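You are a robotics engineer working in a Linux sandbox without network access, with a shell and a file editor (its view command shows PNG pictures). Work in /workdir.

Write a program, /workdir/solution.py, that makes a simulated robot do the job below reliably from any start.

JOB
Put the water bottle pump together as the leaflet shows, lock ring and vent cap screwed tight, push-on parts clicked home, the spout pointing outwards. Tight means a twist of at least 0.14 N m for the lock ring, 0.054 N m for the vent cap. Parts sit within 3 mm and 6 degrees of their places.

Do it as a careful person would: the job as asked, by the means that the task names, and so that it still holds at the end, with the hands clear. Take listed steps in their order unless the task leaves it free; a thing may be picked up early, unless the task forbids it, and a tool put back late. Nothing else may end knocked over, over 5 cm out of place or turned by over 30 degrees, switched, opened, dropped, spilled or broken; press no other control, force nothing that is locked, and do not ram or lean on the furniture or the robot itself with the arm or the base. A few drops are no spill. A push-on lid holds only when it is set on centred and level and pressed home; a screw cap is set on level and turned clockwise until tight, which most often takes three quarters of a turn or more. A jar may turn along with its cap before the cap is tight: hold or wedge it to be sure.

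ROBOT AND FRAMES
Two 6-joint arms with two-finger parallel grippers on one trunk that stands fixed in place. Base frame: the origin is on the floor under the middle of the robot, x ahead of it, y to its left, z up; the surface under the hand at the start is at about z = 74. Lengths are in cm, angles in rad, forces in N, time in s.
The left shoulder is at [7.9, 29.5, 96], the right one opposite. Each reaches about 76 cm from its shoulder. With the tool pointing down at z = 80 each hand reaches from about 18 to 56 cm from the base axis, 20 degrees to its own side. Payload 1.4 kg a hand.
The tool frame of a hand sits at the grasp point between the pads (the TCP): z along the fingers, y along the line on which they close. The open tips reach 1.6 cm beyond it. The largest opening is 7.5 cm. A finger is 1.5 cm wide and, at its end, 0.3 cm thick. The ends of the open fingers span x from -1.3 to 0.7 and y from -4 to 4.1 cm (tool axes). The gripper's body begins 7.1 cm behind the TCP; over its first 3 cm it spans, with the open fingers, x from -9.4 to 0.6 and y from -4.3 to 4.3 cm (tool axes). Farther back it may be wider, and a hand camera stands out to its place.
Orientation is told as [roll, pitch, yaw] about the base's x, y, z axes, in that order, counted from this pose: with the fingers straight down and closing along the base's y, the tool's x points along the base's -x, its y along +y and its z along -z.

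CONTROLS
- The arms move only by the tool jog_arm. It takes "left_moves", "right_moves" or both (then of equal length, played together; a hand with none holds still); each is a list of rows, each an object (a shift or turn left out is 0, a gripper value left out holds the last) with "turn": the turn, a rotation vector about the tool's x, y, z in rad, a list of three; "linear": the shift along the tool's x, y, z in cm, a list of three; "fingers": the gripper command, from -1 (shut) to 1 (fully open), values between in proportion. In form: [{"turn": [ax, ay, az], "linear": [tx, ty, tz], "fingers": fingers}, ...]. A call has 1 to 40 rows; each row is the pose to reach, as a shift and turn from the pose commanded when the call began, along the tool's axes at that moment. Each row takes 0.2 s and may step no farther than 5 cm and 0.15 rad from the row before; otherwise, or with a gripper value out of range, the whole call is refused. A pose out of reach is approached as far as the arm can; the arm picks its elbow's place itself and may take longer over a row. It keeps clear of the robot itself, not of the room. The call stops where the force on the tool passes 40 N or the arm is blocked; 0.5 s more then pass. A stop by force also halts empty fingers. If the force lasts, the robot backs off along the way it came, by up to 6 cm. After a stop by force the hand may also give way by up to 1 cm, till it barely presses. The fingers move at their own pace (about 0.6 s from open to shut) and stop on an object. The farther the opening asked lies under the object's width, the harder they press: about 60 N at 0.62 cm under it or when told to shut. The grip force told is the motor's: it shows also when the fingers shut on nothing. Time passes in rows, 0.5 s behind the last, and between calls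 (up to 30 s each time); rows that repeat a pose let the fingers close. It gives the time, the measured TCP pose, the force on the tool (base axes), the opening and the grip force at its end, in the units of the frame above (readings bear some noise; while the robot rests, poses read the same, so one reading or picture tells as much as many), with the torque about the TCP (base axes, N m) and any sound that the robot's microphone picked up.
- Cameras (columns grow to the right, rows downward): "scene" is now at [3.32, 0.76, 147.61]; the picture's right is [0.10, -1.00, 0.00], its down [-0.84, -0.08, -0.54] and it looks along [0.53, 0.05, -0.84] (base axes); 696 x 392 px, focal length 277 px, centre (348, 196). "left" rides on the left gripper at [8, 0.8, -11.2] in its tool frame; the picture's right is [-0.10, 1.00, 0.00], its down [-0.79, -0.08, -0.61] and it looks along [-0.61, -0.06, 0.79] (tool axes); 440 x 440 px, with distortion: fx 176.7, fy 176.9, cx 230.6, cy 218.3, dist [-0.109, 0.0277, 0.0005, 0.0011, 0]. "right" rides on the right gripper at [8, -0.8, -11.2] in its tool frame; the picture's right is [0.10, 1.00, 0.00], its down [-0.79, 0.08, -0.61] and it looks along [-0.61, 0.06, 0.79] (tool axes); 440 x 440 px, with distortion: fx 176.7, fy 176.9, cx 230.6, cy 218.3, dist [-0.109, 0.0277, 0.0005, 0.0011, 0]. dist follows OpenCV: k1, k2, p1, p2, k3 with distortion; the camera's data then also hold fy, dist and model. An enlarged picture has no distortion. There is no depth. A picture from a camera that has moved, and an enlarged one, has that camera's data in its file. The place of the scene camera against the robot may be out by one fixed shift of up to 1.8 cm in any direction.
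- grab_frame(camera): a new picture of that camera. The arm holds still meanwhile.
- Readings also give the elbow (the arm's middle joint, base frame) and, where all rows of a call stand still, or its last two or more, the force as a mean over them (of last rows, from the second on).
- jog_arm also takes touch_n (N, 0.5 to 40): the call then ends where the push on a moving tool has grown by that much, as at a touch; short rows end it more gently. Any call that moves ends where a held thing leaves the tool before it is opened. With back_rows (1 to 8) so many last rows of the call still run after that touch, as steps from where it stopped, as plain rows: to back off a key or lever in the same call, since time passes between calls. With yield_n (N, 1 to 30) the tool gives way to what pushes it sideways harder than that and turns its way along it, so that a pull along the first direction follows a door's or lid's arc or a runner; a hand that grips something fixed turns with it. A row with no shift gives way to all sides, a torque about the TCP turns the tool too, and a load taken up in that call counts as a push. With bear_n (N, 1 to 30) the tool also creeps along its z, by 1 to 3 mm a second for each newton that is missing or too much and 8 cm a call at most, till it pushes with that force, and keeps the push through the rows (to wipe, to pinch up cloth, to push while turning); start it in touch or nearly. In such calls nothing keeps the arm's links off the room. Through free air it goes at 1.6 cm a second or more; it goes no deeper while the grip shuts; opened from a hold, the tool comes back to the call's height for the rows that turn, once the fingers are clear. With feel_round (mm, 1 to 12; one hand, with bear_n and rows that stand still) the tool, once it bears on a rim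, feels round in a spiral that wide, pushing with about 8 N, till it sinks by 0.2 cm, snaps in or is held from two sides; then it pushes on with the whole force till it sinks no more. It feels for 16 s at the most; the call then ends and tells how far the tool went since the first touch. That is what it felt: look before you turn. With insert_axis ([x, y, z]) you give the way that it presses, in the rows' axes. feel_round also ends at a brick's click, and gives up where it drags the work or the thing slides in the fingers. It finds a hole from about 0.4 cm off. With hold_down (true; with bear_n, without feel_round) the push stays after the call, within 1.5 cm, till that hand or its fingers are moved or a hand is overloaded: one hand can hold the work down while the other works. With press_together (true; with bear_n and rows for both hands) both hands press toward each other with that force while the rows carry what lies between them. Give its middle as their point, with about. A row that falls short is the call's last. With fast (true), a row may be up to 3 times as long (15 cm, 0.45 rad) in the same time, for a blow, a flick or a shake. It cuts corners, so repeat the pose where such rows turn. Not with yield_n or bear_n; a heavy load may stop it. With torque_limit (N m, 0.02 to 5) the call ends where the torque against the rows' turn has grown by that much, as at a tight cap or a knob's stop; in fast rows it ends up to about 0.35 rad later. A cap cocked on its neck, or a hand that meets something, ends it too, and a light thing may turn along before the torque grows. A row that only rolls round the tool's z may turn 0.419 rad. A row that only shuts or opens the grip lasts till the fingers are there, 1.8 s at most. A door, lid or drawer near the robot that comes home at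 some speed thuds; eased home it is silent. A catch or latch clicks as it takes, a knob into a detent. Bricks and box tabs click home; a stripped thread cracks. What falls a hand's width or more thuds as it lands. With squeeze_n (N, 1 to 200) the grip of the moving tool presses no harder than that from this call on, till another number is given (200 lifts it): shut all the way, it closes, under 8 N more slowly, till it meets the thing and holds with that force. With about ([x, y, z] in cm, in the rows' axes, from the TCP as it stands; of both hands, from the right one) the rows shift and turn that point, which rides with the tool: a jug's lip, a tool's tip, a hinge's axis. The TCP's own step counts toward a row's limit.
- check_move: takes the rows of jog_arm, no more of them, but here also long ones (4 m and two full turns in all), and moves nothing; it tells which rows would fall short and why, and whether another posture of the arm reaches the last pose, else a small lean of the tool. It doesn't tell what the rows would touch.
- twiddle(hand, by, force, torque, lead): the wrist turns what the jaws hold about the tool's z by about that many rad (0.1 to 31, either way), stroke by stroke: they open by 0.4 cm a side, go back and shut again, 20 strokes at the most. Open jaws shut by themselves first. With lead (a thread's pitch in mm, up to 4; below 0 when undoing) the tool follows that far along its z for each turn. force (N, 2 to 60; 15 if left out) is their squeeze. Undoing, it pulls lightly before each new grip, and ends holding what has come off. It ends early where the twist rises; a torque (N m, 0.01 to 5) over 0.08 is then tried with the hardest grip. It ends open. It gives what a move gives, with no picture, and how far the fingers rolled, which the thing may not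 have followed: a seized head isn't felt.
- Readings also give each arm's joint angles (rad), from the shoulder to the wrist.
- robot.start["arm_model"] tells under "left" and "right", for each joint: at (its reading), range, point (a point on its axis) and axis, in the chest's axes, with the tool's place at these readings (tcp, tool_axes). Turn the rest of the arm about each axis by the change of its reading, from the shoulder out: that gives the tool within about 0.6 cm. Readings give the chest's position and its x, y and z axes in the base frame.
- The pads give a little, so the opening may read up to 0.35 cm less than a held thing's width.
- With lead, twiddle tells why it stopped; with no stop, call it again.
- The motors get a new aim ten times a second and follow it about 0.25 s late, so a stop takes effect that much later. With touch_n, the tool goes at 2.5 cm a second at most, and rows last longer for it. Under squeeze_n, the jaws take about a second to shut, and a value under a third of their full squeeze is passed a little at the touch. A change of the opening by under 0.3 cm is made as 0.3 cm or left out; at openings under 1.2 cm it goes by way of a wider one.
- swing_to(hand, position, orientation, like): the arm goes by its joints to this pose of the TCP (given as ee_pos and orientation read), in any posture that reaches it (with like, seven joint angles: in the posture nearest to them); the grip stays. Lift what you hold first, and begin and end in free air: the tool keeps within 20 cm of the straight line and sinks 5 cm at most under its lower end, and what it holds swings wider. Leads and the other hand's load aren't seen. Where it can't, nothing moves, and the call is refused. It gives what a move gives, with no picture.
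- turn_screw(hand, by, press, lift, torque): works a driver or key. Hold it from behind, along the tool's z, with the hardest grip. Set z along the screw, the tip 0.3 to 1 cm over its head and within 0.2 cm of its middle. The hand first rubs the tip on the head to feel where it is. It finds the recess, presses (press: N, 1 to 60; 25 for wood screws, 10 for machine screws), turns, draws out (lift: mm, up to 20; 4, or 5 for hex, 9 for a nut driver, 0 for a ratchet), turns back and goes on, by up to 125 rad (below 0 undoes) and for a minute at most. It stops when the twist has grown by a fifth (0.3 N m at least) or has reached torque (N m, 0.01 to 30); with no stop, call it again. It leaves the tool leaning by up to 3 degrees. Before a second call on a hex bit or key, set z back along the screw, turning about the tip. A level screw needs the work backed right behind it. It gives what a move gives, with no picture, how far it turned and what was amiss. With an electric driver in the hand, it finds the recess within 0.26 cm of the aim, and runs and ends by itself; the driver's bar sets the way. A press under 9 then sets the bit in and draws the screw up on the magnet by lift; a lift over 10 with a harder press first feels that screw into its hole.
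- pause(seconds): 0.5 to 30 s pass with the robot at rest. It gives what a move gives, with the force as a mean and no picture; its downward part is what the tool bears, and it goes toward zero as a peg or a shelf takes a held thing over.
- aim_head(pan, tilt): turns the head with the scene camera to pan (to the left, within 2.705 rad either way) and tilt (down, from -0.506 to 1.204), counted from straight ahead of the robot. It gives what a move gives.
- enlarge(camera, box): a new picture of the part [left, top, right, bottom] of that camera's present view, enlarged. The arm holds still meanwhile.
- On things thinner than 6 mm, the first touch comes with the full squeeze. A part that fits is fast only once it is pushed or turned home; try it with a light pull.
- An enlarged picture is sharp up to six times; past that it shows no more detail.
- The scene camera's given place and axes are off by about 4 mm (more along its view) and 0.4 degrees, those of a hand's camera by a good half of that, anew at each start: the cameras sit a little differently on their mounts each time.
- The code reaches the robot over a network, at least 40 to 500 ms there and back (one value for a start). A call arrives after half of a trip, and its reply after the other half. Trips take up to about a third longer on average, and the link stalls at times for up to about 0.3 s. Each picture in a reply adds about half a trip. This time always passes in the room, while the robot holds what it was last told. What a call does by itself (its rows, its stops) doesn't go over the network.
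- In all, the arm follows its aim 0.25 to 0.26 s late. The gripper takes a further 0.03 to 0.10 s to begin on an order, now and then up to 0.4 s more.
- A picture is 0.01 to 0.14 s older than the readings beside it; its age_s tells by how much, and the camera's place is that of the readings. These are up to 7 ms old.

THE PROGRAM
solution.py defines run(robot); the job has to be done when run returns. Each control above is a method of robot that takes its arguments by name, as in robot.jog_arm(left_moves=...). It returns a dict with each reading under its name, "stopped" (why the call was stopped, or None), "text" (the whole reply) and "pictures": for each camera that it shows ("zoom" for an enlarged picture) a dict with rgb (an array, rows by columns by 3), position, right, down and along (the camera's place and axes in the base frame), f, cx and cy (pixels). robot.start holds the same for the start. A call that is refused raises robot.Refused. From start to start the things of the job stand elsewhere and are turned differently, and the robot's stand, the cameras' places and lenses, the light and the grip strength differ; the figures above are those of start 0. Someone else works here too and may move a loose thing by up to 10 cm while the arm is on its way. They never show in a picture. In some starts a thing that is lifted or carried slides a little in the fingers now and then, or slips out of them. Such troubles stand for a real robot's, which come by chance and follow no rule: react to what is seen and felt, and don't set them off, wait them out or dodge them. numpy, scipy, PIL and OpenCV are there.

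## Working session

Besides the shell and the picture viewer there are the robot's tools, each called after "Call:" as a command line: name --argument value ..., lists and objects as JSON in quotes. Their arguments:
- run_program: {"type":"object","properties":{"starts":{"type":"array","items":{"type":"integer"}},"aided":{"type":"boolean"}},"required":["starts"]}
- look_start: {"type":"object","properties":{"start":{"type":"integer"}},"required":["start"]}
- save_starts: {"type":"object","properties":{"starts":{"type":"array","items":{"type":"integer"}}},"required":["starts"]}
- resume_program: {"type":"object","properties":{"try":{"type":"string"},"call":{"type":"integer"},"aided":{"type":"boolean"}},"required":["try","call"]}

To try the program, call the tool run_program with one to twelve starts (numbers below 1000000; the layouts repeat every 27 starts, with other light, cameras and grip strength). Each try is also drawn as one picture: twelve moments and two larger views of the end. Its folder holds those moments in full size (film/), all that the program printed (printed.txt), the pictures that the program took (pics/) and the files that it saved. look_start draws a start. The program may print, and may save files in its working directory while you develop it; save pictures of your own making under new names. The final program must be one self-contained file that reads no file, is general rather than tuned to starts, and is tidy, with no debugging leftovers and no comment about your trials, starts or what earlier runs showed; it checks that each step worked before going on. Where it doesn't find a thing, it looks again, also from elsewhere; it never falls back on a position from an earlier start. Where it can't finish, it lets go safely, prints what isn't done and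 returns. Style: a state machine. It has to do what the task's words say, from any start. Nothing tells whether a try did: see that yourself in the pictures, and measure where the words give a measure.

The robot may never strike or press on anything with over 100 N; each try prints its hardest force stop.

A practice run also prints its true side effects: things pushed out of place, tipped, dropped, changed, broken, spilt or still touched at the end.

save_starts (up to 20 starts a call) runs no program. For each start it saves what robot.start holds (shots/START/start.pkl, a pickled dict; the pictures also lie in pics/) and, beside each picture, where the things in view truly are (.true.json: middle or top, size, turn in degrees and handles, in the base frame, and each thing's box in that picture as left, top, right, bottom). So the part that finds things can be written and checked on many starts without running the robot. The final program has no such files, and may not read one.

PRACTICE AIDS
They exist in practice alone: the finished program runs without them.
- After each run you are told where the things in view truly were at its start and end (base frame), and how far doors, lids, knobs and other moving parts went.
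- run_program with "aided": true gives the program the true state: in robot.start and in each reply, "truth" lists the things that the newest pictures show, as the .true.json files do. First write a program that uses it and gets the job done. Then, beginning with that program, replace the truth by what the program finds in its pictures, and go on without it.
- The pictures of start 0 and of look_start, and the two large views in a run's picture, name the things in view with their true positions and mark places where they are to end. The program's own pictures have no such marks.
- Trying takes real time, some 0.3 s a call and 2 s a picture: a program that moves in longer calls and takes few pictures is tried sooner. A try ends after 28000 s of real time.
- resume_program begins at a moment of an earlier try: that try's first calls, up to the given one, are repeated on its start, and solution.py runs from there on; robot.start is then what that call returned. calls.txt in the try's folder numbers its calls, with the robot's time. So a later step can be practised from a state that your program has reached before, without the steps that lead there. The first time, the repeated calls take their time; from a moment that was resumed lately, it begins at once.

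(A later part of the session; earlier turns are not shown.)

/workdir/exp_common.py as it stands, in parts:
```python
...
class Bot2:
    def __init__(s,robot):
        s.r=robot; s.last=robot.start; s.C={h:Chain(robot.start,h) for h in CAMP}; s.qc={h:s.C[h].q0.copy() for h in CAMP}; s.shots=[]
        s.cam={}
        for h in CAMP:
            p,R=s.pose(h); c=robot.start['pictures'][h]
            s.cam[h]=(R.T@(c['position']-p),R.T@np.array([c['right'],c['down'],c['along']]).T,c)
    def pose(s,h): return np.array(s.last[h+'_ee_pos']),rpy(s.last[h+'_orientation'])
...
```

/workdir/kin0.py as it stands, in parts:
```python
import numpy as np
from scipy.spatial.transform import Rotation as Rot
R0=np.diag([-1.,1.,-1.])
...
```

View /workdir/tmp/a.png

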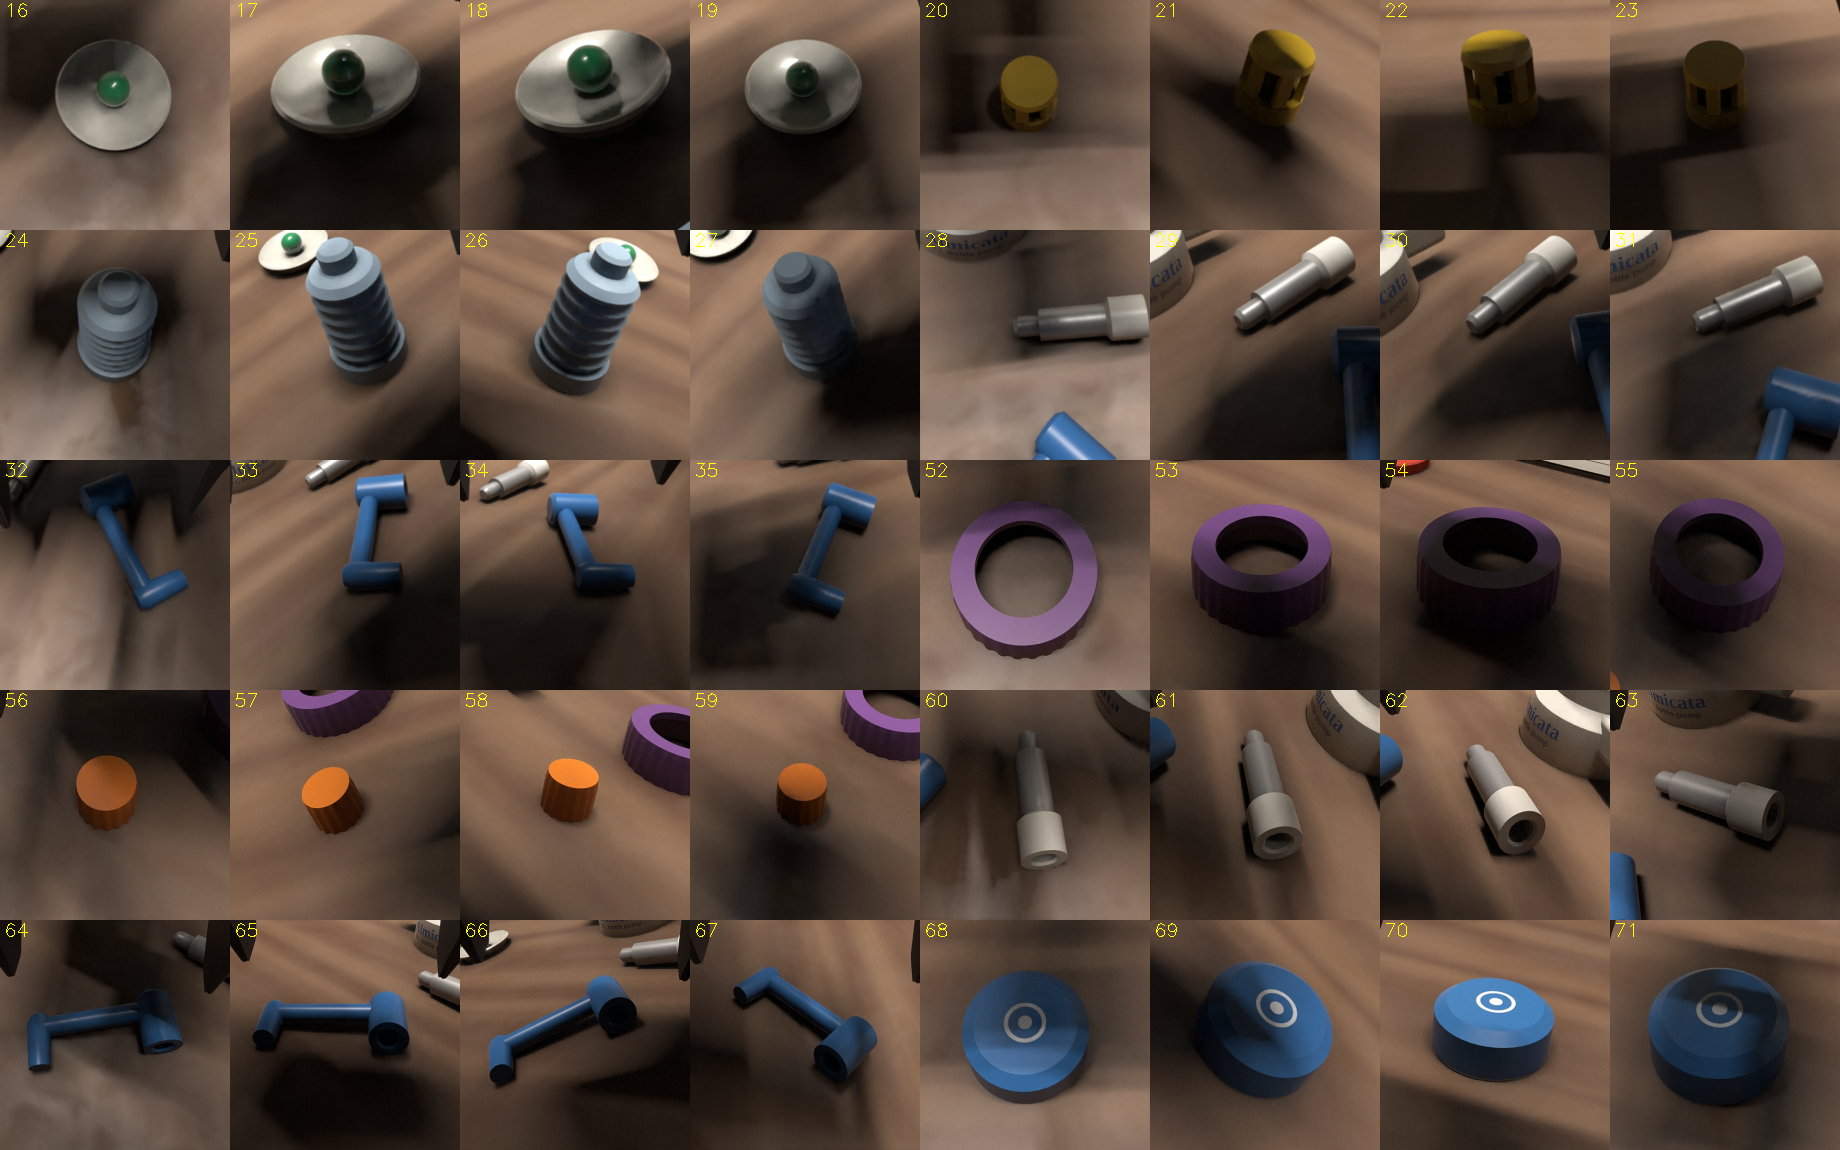

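View /workdir/tmp/b.png

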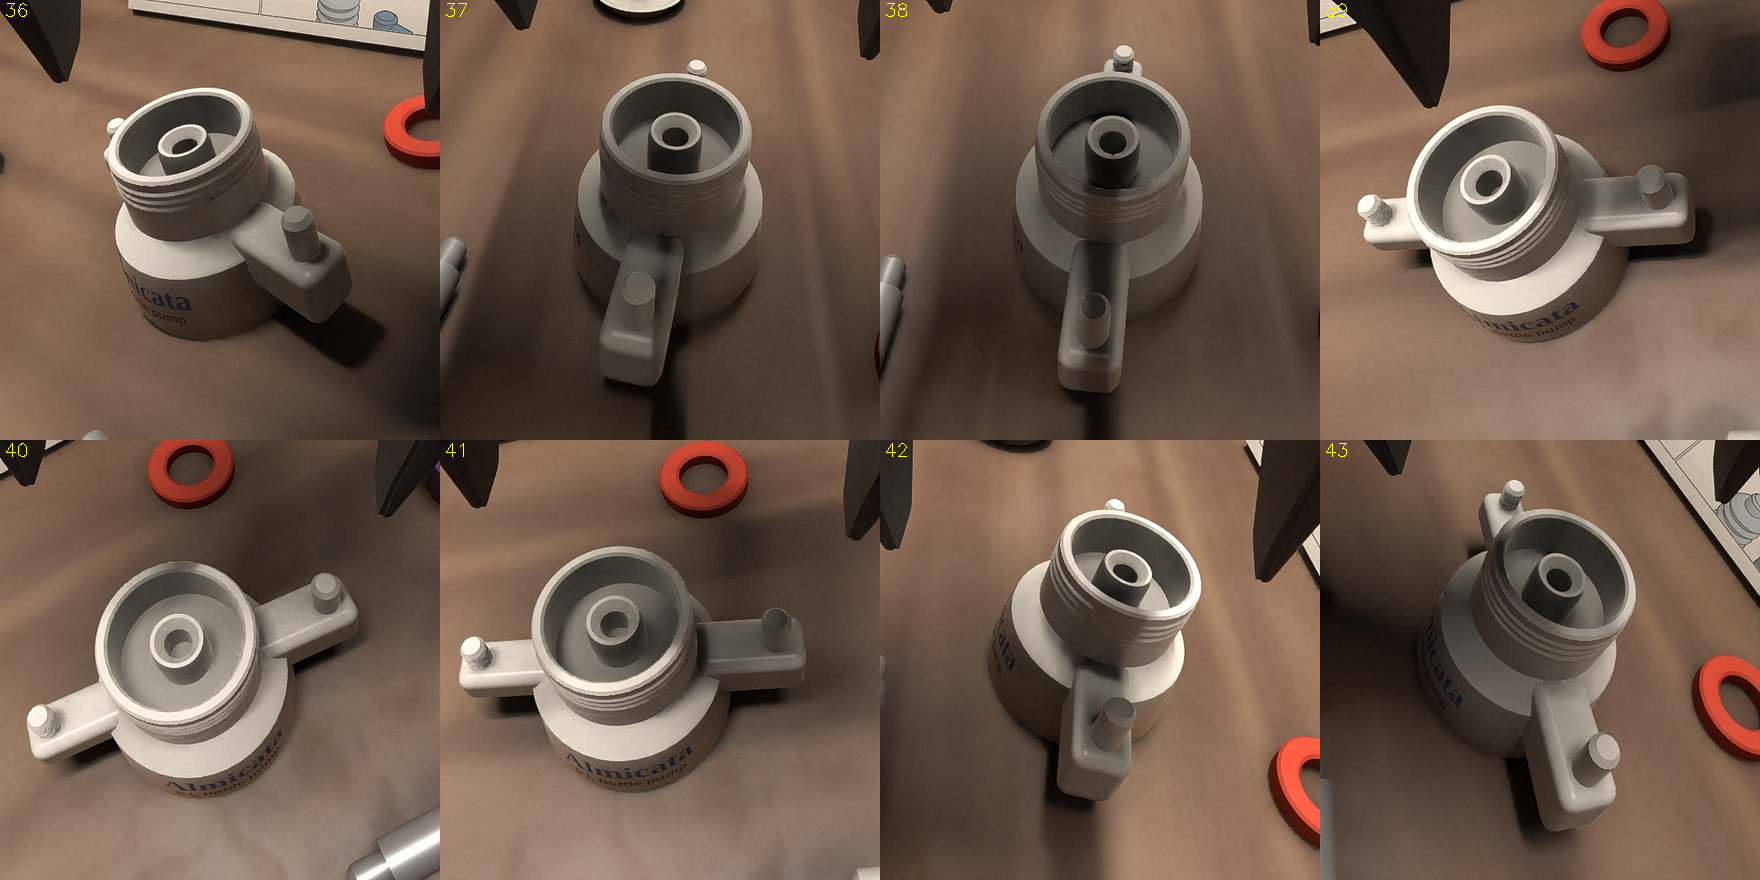

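```bash
mkdir -p /workdir/src; cd /workdir; cat > src/a_geometry.py <<'EOF'
import cv2
import numpy as np
from scipy.spatial.transform import Rotation

# ---------------------------------------------------------------- geometry
# Lengths are in cm and angles in rad. A pose is a 4 x 4 matrix.

EX, EY, EZ = np.eye(3)
DOWN = np.diag([-1.0, 1.0, -1.0])      # tool axes with the fingers straight down
TABLE = 74.0


def norm(v):
    return float(np.sqrt(np.dot(v, v)))


def unit(v):
    return np.asarray(v, float) / max(norm(v), 1e-12)


def cross(a, b):
    return np.array([a[1] * b[2] - a[2] * b[1], a[2] * b[0] - a[0] * b[2], a[0] * b[1] - a[1] * b[0]])


def rot(v):
    """The rotation matrix of a rotation vector."""
    return cv2.Rodrigues(np.array(v, float))[0]


def rotvec(R):
    s = 0.5 * np.array([R[2, 1] - R[1, 2], R[0, 2] - R[2, 0], R[1, 0] - R[0, 1]])
    c = 0.5 * (R[0, 0] + R[1, 1] + R[2, 2] - 1)
    if c < -0.9:
        return Rotation.from_matrix(R[:3, :3]).as_rotvec()
    return unit(s) * np.arctan2(norm(s), c)


def swing(a, b):
    """The shortest rotation that takes direction a to direction b."""
    c = cross(a, b)
    return rot(unit(c) * np.arctan2(norm(c), np.dot(a, b)))


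def pose(t=(0, 0, 0), R=None):
    T = np.eye(4)
    T[:3, 3] = t
    if R is not None:
        T[:3, :3] = R
    return T


def inv(T):
    return pose(-T[:3, :3].T @ T[:3, 3], T[:3, :3].T)


def apply(T, points):
    return np.asarray(points, float) @ T[:3, :3].T + T[:3, 3]


def nudged(T, d):
    """T shifted by d[:3] and turned about its own origin by d[3:], both in the outer frame."""
    return pose(T[:3, 3] + d[:3], rot(d[3:]) @ T[:3, :3])


def gap(A, B):
    """The shift and turn that take pose B to pose A."""
    return np.r_[A[:3, 3] - B[:3, 3], rotvec(A[:3, :3] @ B[:3, :3].T)]


def lifted(T, height):
    return pose(T[:3, 3] + height * EZ, T[:3, :3])


def heading(angle):
    return np.array([np.cos(angle), np.sin(angle), 0.0])


def azimuth(v):
    return float(np.arctan2(v[1], v[0]))


def wrap(angle):
    return (angle + np.pi) % (2 * np.pi) - np.pi


def angle_between(a, b):
    return float(np.arctan2(norm(cross(a, b)), np.dot(a, b)))


def tool_axes(yaw, lean=0.0, towards=None):
    """Tool axes turned by yaw about the vertical, the fingertips then leant towards an azimuth."""
    side = heading((yaw if towards is None else towards) - np.pi / 2)
    return rot(side * lean) @ rot(EZ * yaw) @ DOWN

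EOF
cat > src/b_shapes.py <<'EOF'

# ---------------------------------------------------------------- shapes

class Turned:
    """A solid of revolution. The profile (r, z, weight) runs with the material on its left;
    the weight tells how far the circle through that corner is trusted as an edge."""

    def __init__(self, profile, frame=None, outline=1.0, solid=True):
        p = np.array(profile, float)
        self.r, self.z, self.weight = p.T
        self.frame = np.eye(4) if frame is None else frame
        self.outline, self.solid = outline, solid
        d = np.diff(p[:, :2], axis=0)
        self.length = np.hypot(*d.T)
        self.normal = np.c_[d[:, 1], -d[:, 0]] / self.length[:, None]
        n = np.r_[self.normal[:1], self.normal] + np.r_[self.normal, self.normal[-1:]]
        self.corner_normal = n / np.hypot(*n.T)[:, None]

    def edges(self, eye, step):
        """Rows of point, tangent, outward normal and weight for the edges as seen from eye."""
        c = apply(inv(self.frame), eye)
        rows = []
        for r, z, w, (nr, nz) in zip(self.r, self.z, self.weight, self.corner_normal):
            if w > 0:
                a = np.linspace(0, 2 * np.pi, max(12, int(2 * np.pi * r / step)), endpoint=False)
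                co, si, one = np.cos(a), np.sin(a), np.ones_like(a)
                rows.append(np.c_[r * co, r * si, z * one, -si, co, 0 * one, nr * co, nr * si, nz * one, w * one])
        for i, (nr, nz) in enumerate(self.normal):
            if self.outline == 0 or nr < 0.3 or self.length[i] < 0.3:
                continue
            k = (self.r[i] - nz * (c[2] - self.z[i]) / nr) / max(np.hypot(c[0], c[1]), 1e-6)
            if abs(k) < 0.97:
                count = max(1, int(self.length[i] / step))
                s = (np.arange(count)[:, None] + 0.5) / count
                for a in azimuth(c) + np.arccos(k) * np.array([1, -1]):
                    out = heading(a)
                    p0, p1 = (self.r[j] * out + self.z[j] * EZ for j in (i, i + 1))
                    rest = np.r_[unit(p1 - p0), nr * out + nz * EZ, self.outline]
                    rows.append(np.c_[p0 + s * (p1 - p0), np.tile(rest, (count, 1))])
        rows = np.vstack(rows) if rows else np.zeros((0, 10))
        R = self.frame[:3, :3]
        return np.c_[apply(self.frame, rows[:, :3]), rows[:, 3:6] @ R.T, rows[:, 6:9] @ R.T, rows[:, 9]]

    def hides(self, points, eye):
        if not self.solid:
            return np.zeros(len(points), bool)
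        back = inv(self.frame)
        p = apply(back, points)
        d = apply(back, eye) - p
        x, y, z, dx, dy, dz = (v[:, None] for v in (*p.T, *d.T))
        r0, r1, z0, z1 = self.r[:-1], self.r[1:], self.z[:-1], self.z[1:]
        flat = abs(z1 - z0) < 1e-6
        with np.errstate(all="ignore"):
            t = (z0[flat] - z) / dz
            r = np.hypot(x + t * dx, y + t * dy)
            hit = ((t > 0) & (t < 1) & ((r - r0[flat]) * (r - r1[flat]) <= 0)).any(1)
            r0, r1, z0, z1 = r0[~flat], r1[~flat], z0[~flat], z1[~flat]
            slope = (r1 - r0) / (z1 - z0)
            m, dm = r0 + slope * (z - z0), slope * dz
            a, b, c = dx * dx + dy * dy - dm * dm, x * dx + y * dy - m * dm, x * x + y * y - m * m
            root = np.sqrt(b * b - a * c)
            for t in ((-b - root) / a, (-b + root) / a):
                h = z + t * dz
                hit |= ((t > 0) & (t < 1) & ((h - z0) * (h - z1) <= 0)).any(1)
        return hit


class Hull:
    """A convex solid that only hides what lies behind it."""

    def __init__(self, corners):
        self.planes = np.unique(ConvexHull(corners).equations.round(6), axis=0)

    def edges(self, eye, step):
        return np.zeros((0, 10))

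    def hides(self, points, eye):
        a = points @ self.planes[:, :3].T + self.planes[:, 3]
        b = self.planes[:, :3] @ eye + self.planes[:, 3]
        with np.errstate(all="ignore"):
            t = a / (a - b)
        enter = np.where((a > 0) & (b <= 0), t, 0).max(1)
        leave = np.where((a <= 0) & (b > 0), t, 1).min(1)
        return (enter < leave) & ~((a > 0) & (b > 0)).any(1)


class Ball:
    def __init__(self, centre, radius):
        self.centre, self.radius = np.array(centre, float), radius

    def edges(self, eye, step):
        d = eye - self.centre
        R, k = swing(EZ, unit(d)), self.radius / norm(d)
        a = np.linspace(0, 2 * np.pi, max(24, int(2 * np.pi * self.radius / step)), endpoint=False)
        co, si, one = np.cos(a), np.sin(a), np.ones_like(a)
        n = np.c_[co * np.sqrt(1 - k * k), si * np.sqrt(1 - k * k), k * one] @ R.T
        return np.c_[self.centre + self.radius * n, np.c_[-si, co, 0 * one] @ R.T, n, one]

    def hides(self, points, eye):
        d, m = eye - points, self.centre - points
        t = np.clip((m * d).sum(1) / (d * d).sum(1), 0, 1)
        return np.linalg.norm(m - t[:, None] * d, axis=1) < self.radius


def rod(a, b, radius):
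    """The outline of a rounded edge from a to b."""
    a, b = np.array(a, float), np.array(b, float)
    return Turned([(radius, 0, 0), (radius, norm(b - a), 0)], pose(a, swing(EZ, unit(b - a))), solid=False)


def rounded_bar(x0, x1, half, z0, z1, radius):
    """A bar along x with rounded edges, open at x0."""
    x, y, zs = x1 - np.sign(x1) * radius, half - radius, (z0 + radius, z1 - radius)
    rods = [rod((x0, s * y, z), (x, s * y, z), radius) for s in (-1, 1) for z in zs]
    rods += [rod((x, -y, z), (x, y, z), radius) for z in zs]
    rods += [rod((x, s * y, zs[0]), (x, s * y, zs[1]), radius) for s in (-1, 1)]
    corners = np.array([(u, s * y, z) for u in (x0, x) for s in (-1, 1) for z in zs])
    return rods + [Hull(np.vstack([corners + s * radius * e for e in np.eye(3) for s in (-1, 1)]))]


def hidden(things, points, eye):
    """Which points lie behind any of the things, each given as (shape, pose)."""
    out = np.zeros(len(points), bool)
    for shape, T in things:
        back = inv(T)
        p, c = apply(back, points), apply(back, eye)
        for piece in shape:
            out |= piece.hides(p, c)
    return out

EOF
sed -i 's/^from scipy.spatial.transform import Rotation/from scipy.spatial import ConvexHull\nfrom scipy.spatial.transform import Rotation/' src/a_geometry.py
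cat > src/d_fit.py <<'EOF'

# ---------------------------------------------------------------- fitting shapes to pictures

class View:
    """An undistorted picture with its camera."""

    def __init__(self, picture, frame=None):
        axes = np.array([picture["right"], picture["down"], picture["along"]], float).T
        self.frame = pose(picture["position"], Rotation.from_matrix(axes).as_matrix()) if frame is None else frame
        self.f, self.centre = float(picture["f"]), np.array([picture["cx"], picture["cy"]], float) - 0.5
        self.rgb = np.ascontiguousarray(picture["rgb"])
        self.size = np.array(self.rgb.shape[1::-1])
        r, g, b = cv2.split(cv2.GaussianBlur(self.rgb.astype(np.float32), (0, 0), 0.8))
        self.planes = cv2.merge([(r + g + b) / 3, 1.2 * (r - g), 1.2 * (b - g)])

    @property
    def eye(self):
        return self.frame[:3, 3]

    def project(self, points):
        c = apply(inv(self.frame), points)
        return self.centre + self.f * c[..., :2] / np.maximum(c[..., 2:], 1e-3)

    def ray(self, pixel):
        return self.frame[:3, :3] @ unit(np.r_[(np.asarray(pixel) - self.centre) / self.f, 1])

    def on_plane(self, pixel, z):
        d = self.ray(pixel)
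        return self.eye + d * (z - self.eye[2]) / min(d[2], -1e-3)

    def inside(self, pixels, margin=2):
        return ((pixels > margin) & (pixels < self.size - 1 - margin)).all(-1)

    def sample(self, image, pixels):
        return cv2.remap(image, pixels.astype(np.float32), None, cv2.INTER_LINEAR, borderMode=cv2.BORDER_REPLICATE)


class Outline:
    """The visible edges of some things in a view, and how they move with the first thing's pose."""

    def __init__(self, view, things, screens=(), spacing=5.0):
        origin = things[0][1][:3, 3]
        step = spacing * norm(view.eye - origin) / view.f
        rows = []
        for shape, T in things:
            e = np.vstack([piece.edges(apply(inv(T), view.eye), step) for piece in shape])
            R = T[:3, :3]
            rows.append(np.c_[apply(T, e[:, :3]), e[:, 3:6] @ R.T, e[:, 6:9] @ R.T, e[:, 9]])
        e = np.vstack(rows)
        e = e[view.inside(view.project(e[:, :3]))]
        e = e[~hidden([*things, *screens], e[:, :3] + 0.025 * e[:, 6:9], view.eye)]
        self.points, self.weight = e[:, :3], e[:, 9]
        self.pixels = view.project(self.points)
        t = view.project(self.points + 0.01 * e[:, 3:6]) - self.pixels
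        self.along = t / np.maximum(np.linalg.norm(t, axis=1, keepdims=True), 1e-9)
        self.across = np.c_[self.along[:, 1], -self.along[:, 0]]
        depth = apply(inv(view.frame), self.points)[:, 2:]
        g = np.c_[view.f * self.across, -((self.pixels - view.centre) * self.across).sum(1)] / depth
        g = g @ view.frame[:3, :3].T
        self.jacobian = np.c_[g, np.cross(self.points - origin, g)]

    def find_edges(self, view, reach, keep=5):
        """For each point, the offsets across the outline of the clearest edges, and their clearness."""
        s = np.arange(-reach - 2, reach + 3)
        line = self.pixels[:, None] + s[None, :, None] * self.across[:, None]
        profile = sum(view.sample(view.planes, line + k * self.along[:, None]) for k in (-1.5, 0, 1.5)) / 3
        g = np.linalg.norm(profile[:, 2:] - profile[:, :-2], axis=2) / 2
        left, mid, right = g[:, :-2], g[:, 1:-1], g[:, 2:]
        contrast = mid / (0.02 * profile[:, 2:-2, 0] + 1.2)
        clear = np.where((mid > left) & (mid >= right), contrast ** 2 / (1 + contrast ** 2), 0)
        clear *= np.sqrt(mid / (ndimage.maximum_filter1d(g, 9, axis=1)[:, 1:-1] + 1e-6))
        offset = s[2:-2] + 0.5 * (right - left) / np.maximum(2 * mid - left - right, 1e-6)
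        best = np.argsort(-clear, axis=1)[:, :keep]
        return np.take_along_axis(np.clip(offset, -reach, reach), best, 1), np.take_along_axis(clear, best, 1)


class Fit:
    """A fitted pose, the share of the outline that lies on edges, and the pose's information matrix."""

    def __init__(self, T, score, count, info):
        self.T, self.score, self.count, self.info = T, score, count, info


def spread(shift, tilt, turn=None, axis=EZ):
    """The information matrix of a pose known to within a shift, a tilt of the axis and a turn about it."""
    info = np.zeros((6, 6))
    info[:3, :3] = np.diag(np.ones(3) / np.square(shift))
    along = np.outer(axis, axis)
    info[3:, 3:] = (np.eye(3) - along) / tilt ** 2 + along / (tilt if turn is None else turn) ** 2
    return info


def refine(view, things, T, prior, screens=(), blurs=(5, 2.5, 1.3, 0.9), expected=None):
    """Fits things, given as (shape, pose in the first one's frame), to the picture's edges from pose T."""
    expected = T if expected is None else expected
    fit = Fit(T, 0.0, 0, np.zeros((6, 6)))
    for blur in blurs:
        line = Outline(view, [(shape, T @ at) for shape, at in things], screens)
        if len(line.points) < 10:
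            return Fit(T, 0.0, 0, np.zeros((6, 6)))
        offset, clear = line.find_edges(view, int(2.5 * blur) + 2)
        J, d, off = line.jacobian, np.zeros(6), gap(T, expected)
        for sigma in blur * np.array([1.2, 1, 1, 0.8, 0.8, 0.7, 0.7]):
            miss = offset - (J @ d)[:, None]
            p = clear * np.exp(-0.5 * (miss / sigma) ** 2)
            total = p.sum(1) + 1e-9
            w = line.weight * total / (total + 0.25) / (4 * sigma ** 2)
            info = J.T @ (w[:, None] * J)
            d += np.linalg.solve(info + prior, J.T @ (w * (p * miss).sum(1) / total) - prior @ (off + d))
        T = nudged(T, d)
        near = (clear * np.exp(-0.5 * ((offset - (J @ d)[:, None]) / 1.2) ** 2)).max(1)
        fit = Fit(T, float(near @ line.weight / line.weight.sum()), len(near), info)
    return fit


def slide(view, things, T, reach, screens=(), count=3):
    """The poses within reach of T, across the line of sight, at which the outline meets most edges."""
    line = Outline(view, [(shape, T @ at) for shape, at in things], screens)
    if len(line.points) < 10:
        return []
    if not hasattr(view, "directed"):
        small = cv2.GaussianBlur(view.planes, (0, 0), 1.0)
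        gx, gy = (cv2.Sobel(small, cv2.CV_32F, *o, ksize=1) / 2 for o in ((1, 0), (0, 1)))
        level = (0.02 * small[..., 0] + 1.2) ** 2
        xx, xy, yy = ((a * b).sum(2) / level for a, b in ((gx, gx), (gx, gy), (gy, gy)))
        view.directed = [cv2.GaussianBlur(m / (1 + xx + yy), (0, 0), 1.5)[::2, ::2] for m in (xx - yy, 2 * xy)]
    depth = apply(inv(view.frame), T[:3, 3])[2]
    n = int(np.clip(reach * view.f / depth / 2, 2, 100))
    a, b = (np.pad(m, n) for m in view.directed)
    total = np.zeros((2 * n + 1, 2 * n + 1), np.float32)
    for (u, v), (nx, ny), w in zip((line.pixels / 2).round().astype(int), line.across, line.weight):
        window = np.s_[v:v + 2 * n + 1, u:u + 2 * n + 1]
        total += w * (nx * nx - ny * ny) * a[window] + w * 2 * nx * ny * b[window]
    peaks = np.argwhere(total == ndimage.maximum_filter(total, 7))
    peaks = peaks[np.argsort(-total[tuple(peaks.T)])][:count]
    return [nudged(T, np.r_[view.frame[:3, :2] @ (2.0 * (p[::-1] - n)) * depth / view.f, 0, 0, 0]) for p in peaks]

EOF
sed -i 's/^from scipy.spatial import ConvexHull/from scipy import ndimage\nfrom scipy.spatial import ConvexHull/' src/a_geometry.py
cat > lib.py <<'EOF'
import glob,pickle,sys,os,json
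for _f in sorted(glob.glob('/workdir/src/*.py')):
    exec(compile(open(_f).read(),_f,'exec'))
np.set_printoptions(precision=3,suppress=True,linewidth=200)
def draw(view,things,screens=(),sc=2,flip=True,crop=False,gain=1.0,col=(0,255,0),base=None):
    im=cv2.resize(view.rgb[:,:,::-1],None,fx=sc,fy=sc,interpolation=cv2.INTER_CUBIC)
    if gain!=1: im=(255*(im/255.)**(1/gain)).astype(np.uint8)
    groups=things if things and isinstance(things[0],list) else [things]
    pts=[]
    for g,c in zip(groups,[col,(255,255,0),(0,0,255),(255,0,255)]):
        if not g: continue
        L=Outline(view,g,screens)
        for u in L.pixels:
            cv2.circle(im,tuple(((u+.5)*sc*16-8).round().astype(int).tolist()),14,c,-1,cv2.LINE_AA,4); pts.append((u+.5)*sc)
    if crop and pts:
        pts=np.array(pts); c=(pts.min(0)+pts.max(0))/2; w=(pts.max(0)-pts.min(0)).max()/2+15
        M=np.array([[1,0,w-c[0]],[0,1,w-c[1]]])*crop/(2*w); im=cv2.warpAffine(im,M,(crop,crop),flags=cv2.INTER_AREA)
    return np.ascontiguousarray(im[::-1,::-1] if flip else im)
def sheet(ims,cols,fn,labels=None):
    h=max(i.shape[0] for i in ims); w=max(i.shape[1] for i in ims)
    M=np.zeros((h*((len(ims)+cols-1)//cols),w*cols,3),np.uint8)
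    for k,i in enumerate(ims):
        i=i.copy()
        if labels: cv2.putText(i,str(labels[k]),(4,16),0,.55,(0,255,255),1,cv2.LINE_AA)
        M[k//cols*h:k//cols*h+i.shape[0],k%cols*w:k%cols*w+i.shape[1]]=i
    cv2.imwrite(fn,M)
EOF
cat > models0.py <<'EOF'
from lib import *
def body(p):
    return [Turned([(0,0,0),(p['rb'],0,.5),(p['rb'],p['zb'],1),(p['rn'],p['zc'],.5),(p['rn'],p['zt'],0),(p['rt'],p['zt']+.1,0),(p['rt'],p['zt2'],0),(p['rn2'],p['zt2']+.1,0),(p['rn2'],p['zch'],.5),(p['rto'],5.8,.5),(p['rti'],5.8,.3),(p['ri'],p['zi'],.7),(p['ri'],p['zf'],.7),(p['rbo'],p['zf'],.7),(p['rbo'],p['zbo'],1),(p['rbi'],p['zbo'],1),(p['rh'],p['zh'],1),(p['rh'],3.0,0),(0,3.0,0)]),
      Turned([(p['ro'],p['zo1'],.4),(p['ro'],p['zos'],.5),(p['ro2'],p['zos2'],.5),(0,p['zos2'],0)],pose((p['xo'],0,0))),
      Turned([(p['rv'],p['zv1'],.2),(p['rv'],p['zvs'],.5),(p['rv2'],p['zvs2'],.5),(0,p['zvs2'],0)],pose((-p['xv'],0,0)),outline=.4),
      *rounded_bar(2,p['xoe'],p['wo'],p['zo0'],p['zo1'],p['rr']),*rounded_bar(-2,-p['xve'],p['wv'],p['zv0'],p['zv1'],p['rr'])]
P={'body':dict(rb=3.4,zb=2.3,rn=2.4,zc=3.3,zt=4.6,rt=2.45,zt2=5.4,rn2=2.4,zch=5.68,rto=2.3,rti=2.2,ri=2.12,zi=5.7,zf=4.1,rbo=.85,zbo=5.4,rbi=.62,rh=.4,zh=5.15,
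  ro=.47,zo1=3.6,zos=4.7,ro2=.37,zos2=4.85,xo=4.8,rv=.4,zv1=3.6,zvs=4.6,rv2=.3,zvs2=4.75,xv=4.9,xoe=5.75,wo=.85,zo0=1.8,rr=.25,xve=5.75,wv=.75,zv0=2.4)}
M={'body':body}
EOF
python3 - <<'EOF'
from models0 import *
import time
S=pickle.load(open('runs/007_start0/shots.pkl','rb'))
sh=body(P['body']); ims=[];lab=[]
T0=pose((49,1.4,74),rot([0,0,np.radians(-98)]))
for i in range(36,42):
    v=View(S[i]['pic']); t=time.time()
    th=[(sh,np.eye(4))]
    fs=[refine(v,th,T,spread(2,.1)) for T in slide(v,th,T0,3)]
    f=max(fs,key=lambda f:f.score); print(i,[round(f.score,2) for f in fs],f.count,gap(f.T,T0),time.time()-t)
    ims.append(draw(v,[(sh,f.T)],crop=600)); lab.append(i)
sheet(ims,3,'tmp/a.png',lab)
EOF
```

```text
36 [0.48, 0.21, 0.22] 602 [-0.035  0.659  0.534 -0.023 -0.039 -0.023] 0.12572574615478516
37 [0.42, 0.28, 0.21] 660 [ 0.162  0.938  0.141  0.002 -0.03   0.01 ] 0.11385035514831543
38 [0.42, 0.27, 0.25] 702 [ 0.187  0.969 -0.102 -0.003 -0.023  0.039] 0.12233829498291016
39 [0.47, 0.33, 0.24] 730 [-0.036  0.953  0.506  0.009 -0.019  0.004] 0.12002873420715332
40 [0.42, 0.23, 0.2] 715 [-0.267  0.801  0.037 -0.036 -0.007  0.028] 0.11570167541503906
41 [0.46, 0.31, 0.24] 706 [-0.196  1.085  0.334  0.008 -0.005  0.019] 0.11556768417358398
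```

View /workdir/tmp/a.png

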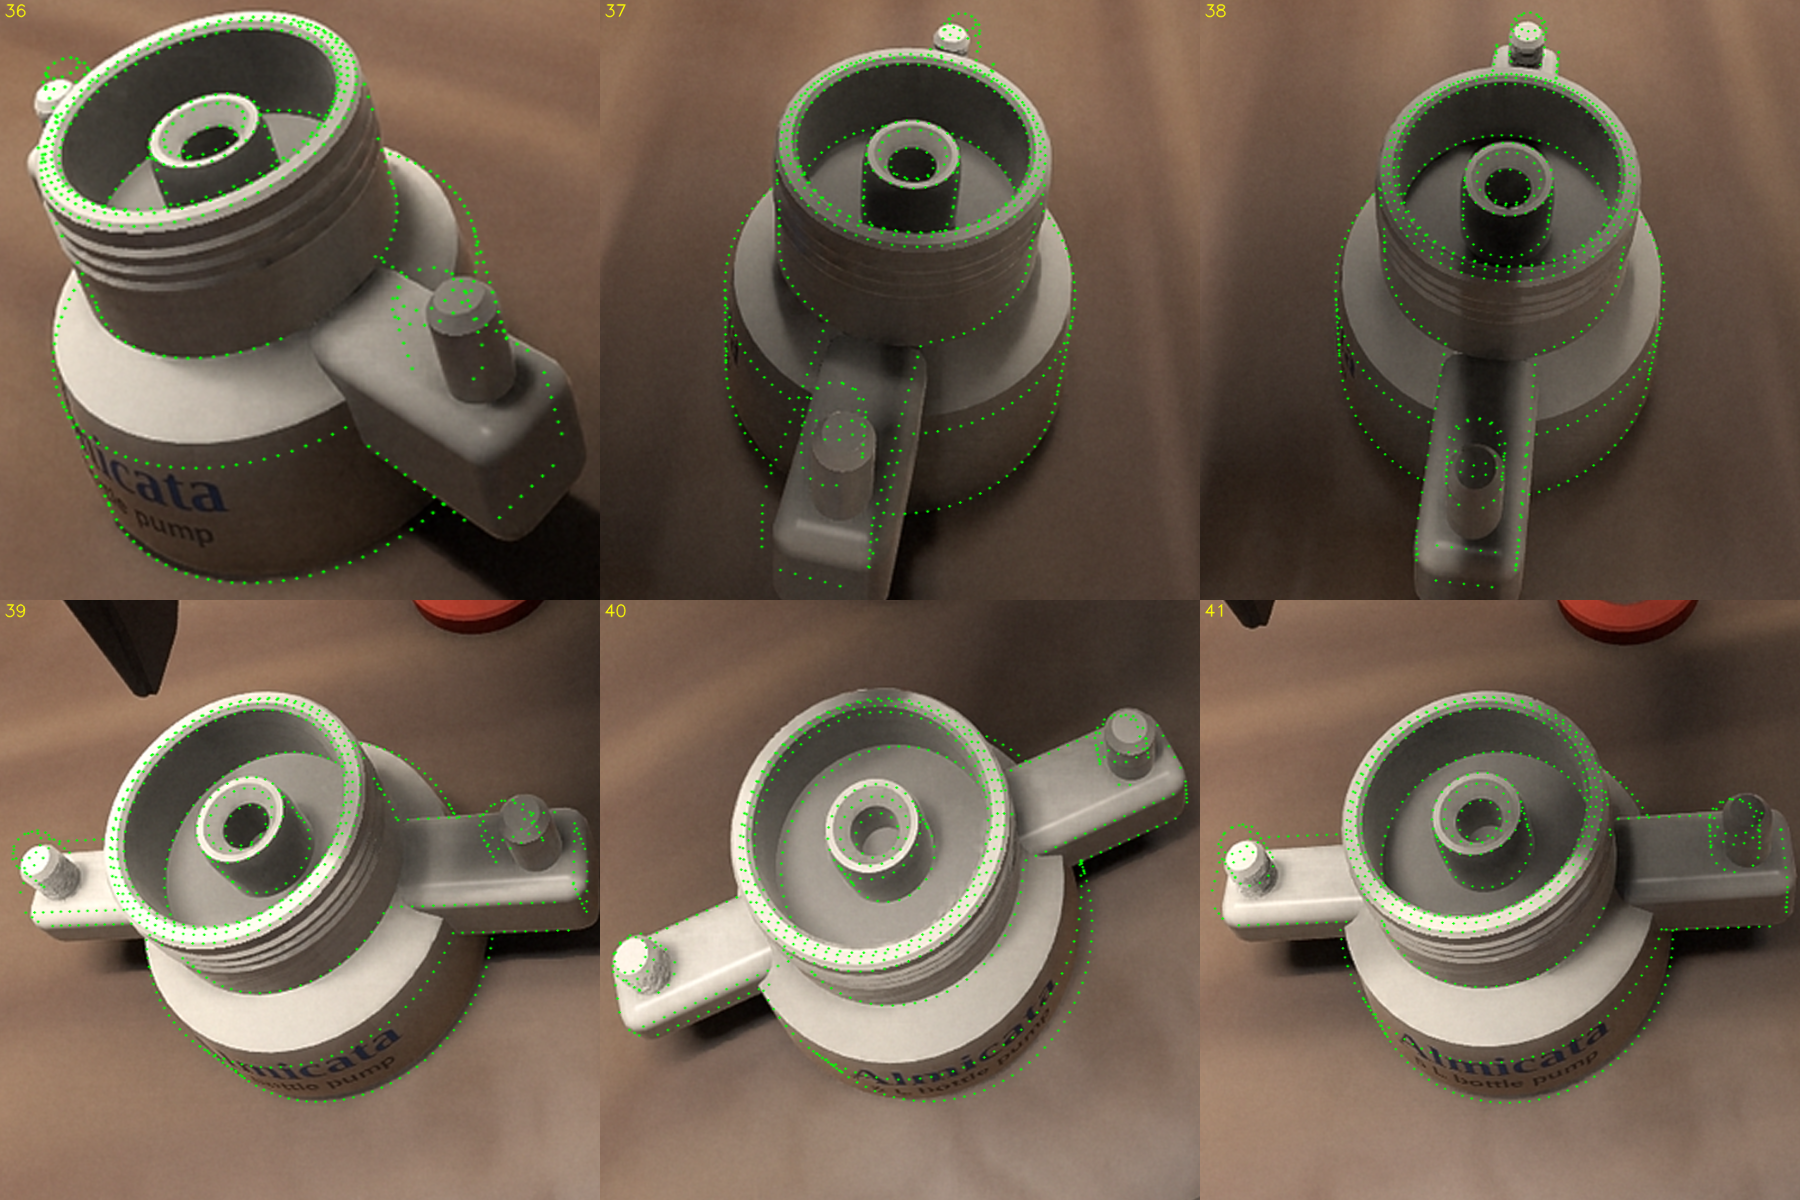

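```bash
cd /workdir; cat > calib.py <<'EOF'
from lib import *
def allrows(shape,eye,step): return np.vstack([p.edges(eye,step) for p in shape])
def calibrate(fn,p,views,Ts,fixed=(),blurs=(6,6,4,4,3,2,2,1.3,1.3,1,1,1),priors=None,screens=None,sp=.15,verbose=True):
    p=dict(p); keys=[k for k in p if k not in fixed]; p0=dict(p); Ts=list(Ts); nk=len(keys)
    for blur in blurs:
        sh=fn(p); pert=[(fn({**p,k:p[k]+1e-4}),fn({**p,k:p[k]-1e-4})) for k in keys]
        H=np.eye(nk)/sp**2; g=-np.array([p[k]-p0[k] for k in keys])/sp**2*.2; sc=[]
        for i,v in enumerate(views):
            scr=screens[i] if screens else ()
            pr=priors[i] if priors else spread(2,.1)
            f=refine(v,[(sh,np.eye(4))],Ts[i],pr*.1,scr,blurs=(max(blur*.6,1),)); T=Ts[i]=f.T; sc.append(f.score)
            L=Outline(v,[(sh,T)],scr); eye=apply(inv(T),v.eye); step=5.0*norm(v.eye-T[:3,3])/v.f
            e=allrows(sh,eye,step); W=apply(T,e[:,:3])
            from scipy.spatial import cKDTree
            ix=cKDTree(W).query(L.points)[1]; K=np.zeros((len(ix),nk))
            for j,pp in enumerate(pert):
                for s,shp in zip((1,-1),pp):
                    e2=allrows(shp,eye,step)
                    if len(e2)==len(e):
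                        K[:,j]=((v.project(apply(T,e2[ix,:3]))-L.pixels)*L.across).sum(1)/(s*1e-4); break
            off,cl=L.find_edges(v,int(2.5*blur)+2); pr_=cl*np.exp(-.5*(off/blur)**2); tot=pr_.sum(1)+1e-9
            w=L.weight*tot/(tot+.25)/(4*blur**2); r=(pr_*off).sum(1)/tot; J=L.jacobian
            A=np.linalg.inv(J.T@(w[:,None]*J)+pr); B=J.T@(w[:,None]*K)
            H+=K.T@(w[:,None]*K)-B.T@A@B; g+=K.T@(w*r)-B.T@A@(J.T@(w*r))
        d=np.linalg.solve(H,g)*1.3
        for k,x in zip(keys,d): p[k]+=float(np.clip(x,-.15,.15))
    if verbose: print('score',np.round(np.mean(sc),3),{k:round(v,3) for k,v in p.items()})
    return p,Ts
EOF
cat > cal_body.py <<'EOF'
from models0 import *
from calib import *
S=pickle.load(open('runs/007_start0/shots.pkl','rb'))
p=P['body']; p.update(zb=2.6,zc=3.4,zo1=3.4,zv1=3.4,xo=5.0,xoe=5.9,xve=5.6,xv=4.8,zos=4.5,zos2=4.65,zvs=4.4,zvs2=4.55,zo0=1.6,zv0=2.2,zf=4.0)
sh=body(p); ims=[];lab=[]
T0=pose((49,1.4,74),rot([0,0,np.radians(-98)]))
ids=[i for i,s in enumerate(S) if s['tag']=='pump body']; V=[View(S[i]['pic']) for i in ids]; Ts=[]
for v in V:
    th=[(sh,np.eye(4))]
    Ts.append(max([refine(v,th,T,spread(2,.1)) for T in slide(v,th,T0,3)],key=lambda f:f.score).T)
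p,Ts=calibrate(body,p,V,Ts,fixed=('rb',))
p,Ts=calibrate(body,p,V,Ts,fixed=('rb',),blurs=(2,1.5,1,1,1,1))
sh=body(p); pickle.dump((p,ids,Ts),open('tmp/body.pkl','wb'))
sheet([draw(V[k],[(sh,Ts[k])],crop=600,gain=1.2) for k in (16,17,19,20,22,2)],3,'tmp/a.png')
EOF
time python3 cal_body.py
```

```text
score 0.647 {'rb': 3.4, 'zb': 2.723, 'rn': 2.584, 'zc': 3.552, 'zt': 4.6, 'rt': 2.633, 'zt2': 5.4, 'rn2': 2.449, 'zch': 5.801, 'rto': 2.443, 'rti': 2.44, 'ri': 2.416, 'zi': 5.799, 'zf': 3.964, 'rbo': 0.891, 'zbo': 5.697, 'rbi': 0.878, 'rh': 0.499, 'zh': 5.31, 'ro': 0.476, 'zo1': 3.514, 'zos': 4.81, 'ro2': 0.495, 'zos2': 4.847, 'xo': 5.311, 'rv': 0.354, 'zv1': 3.319, 'zvs': 4.535, 'rv2': 0.323, 'zvs2': 4.541, 'xv': 5.102, 'xoe': 6.213, 'wo': 0.924, 'zo0': 1.498, 'rr': 0.246, 'xve': 5.897, 'wv': 0.812, 'zv0': 2.828}
score 0.658 {'rb': 3.4, 'zb': 2.73, 'rn': 2.581, 'zc': 3.549, 'zt': 4.6, 'rt': 2.632, 'zt2': 5.4, 'rn2': 2.465, 'zch': 5.804, 'rto': 2.46, 'rti': 2.46, 'ri': 2.452, 'zi': 5.797, 'zf': 3.945, 'rbo': 0.893, 'zbo': 5.696, 'rbi': 0.881, 'rh': 0.458, 'zh': 5.382, 'ro': 0.477, 'zo1': 3.53, 'zos': 4.809, 'ro2': 0.495, 'zos2': 4.843, 'xo': 5.319, 'rv': 0.334, 'zv1': 3.344, 'zvs': 4.554, 'rv2': 0.322, 'zvs2': 4.553, 'xv': 5.107, 'xoe': 6.216, 'wo': 0.923, 'zo0': 1.515, 'rr': 0.25, 'xve': 5.899, 'wv': 0.813, 'zv0': 2.845}
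real	1m8.124s
user	1m30.019s
sys	0m0.345s
```

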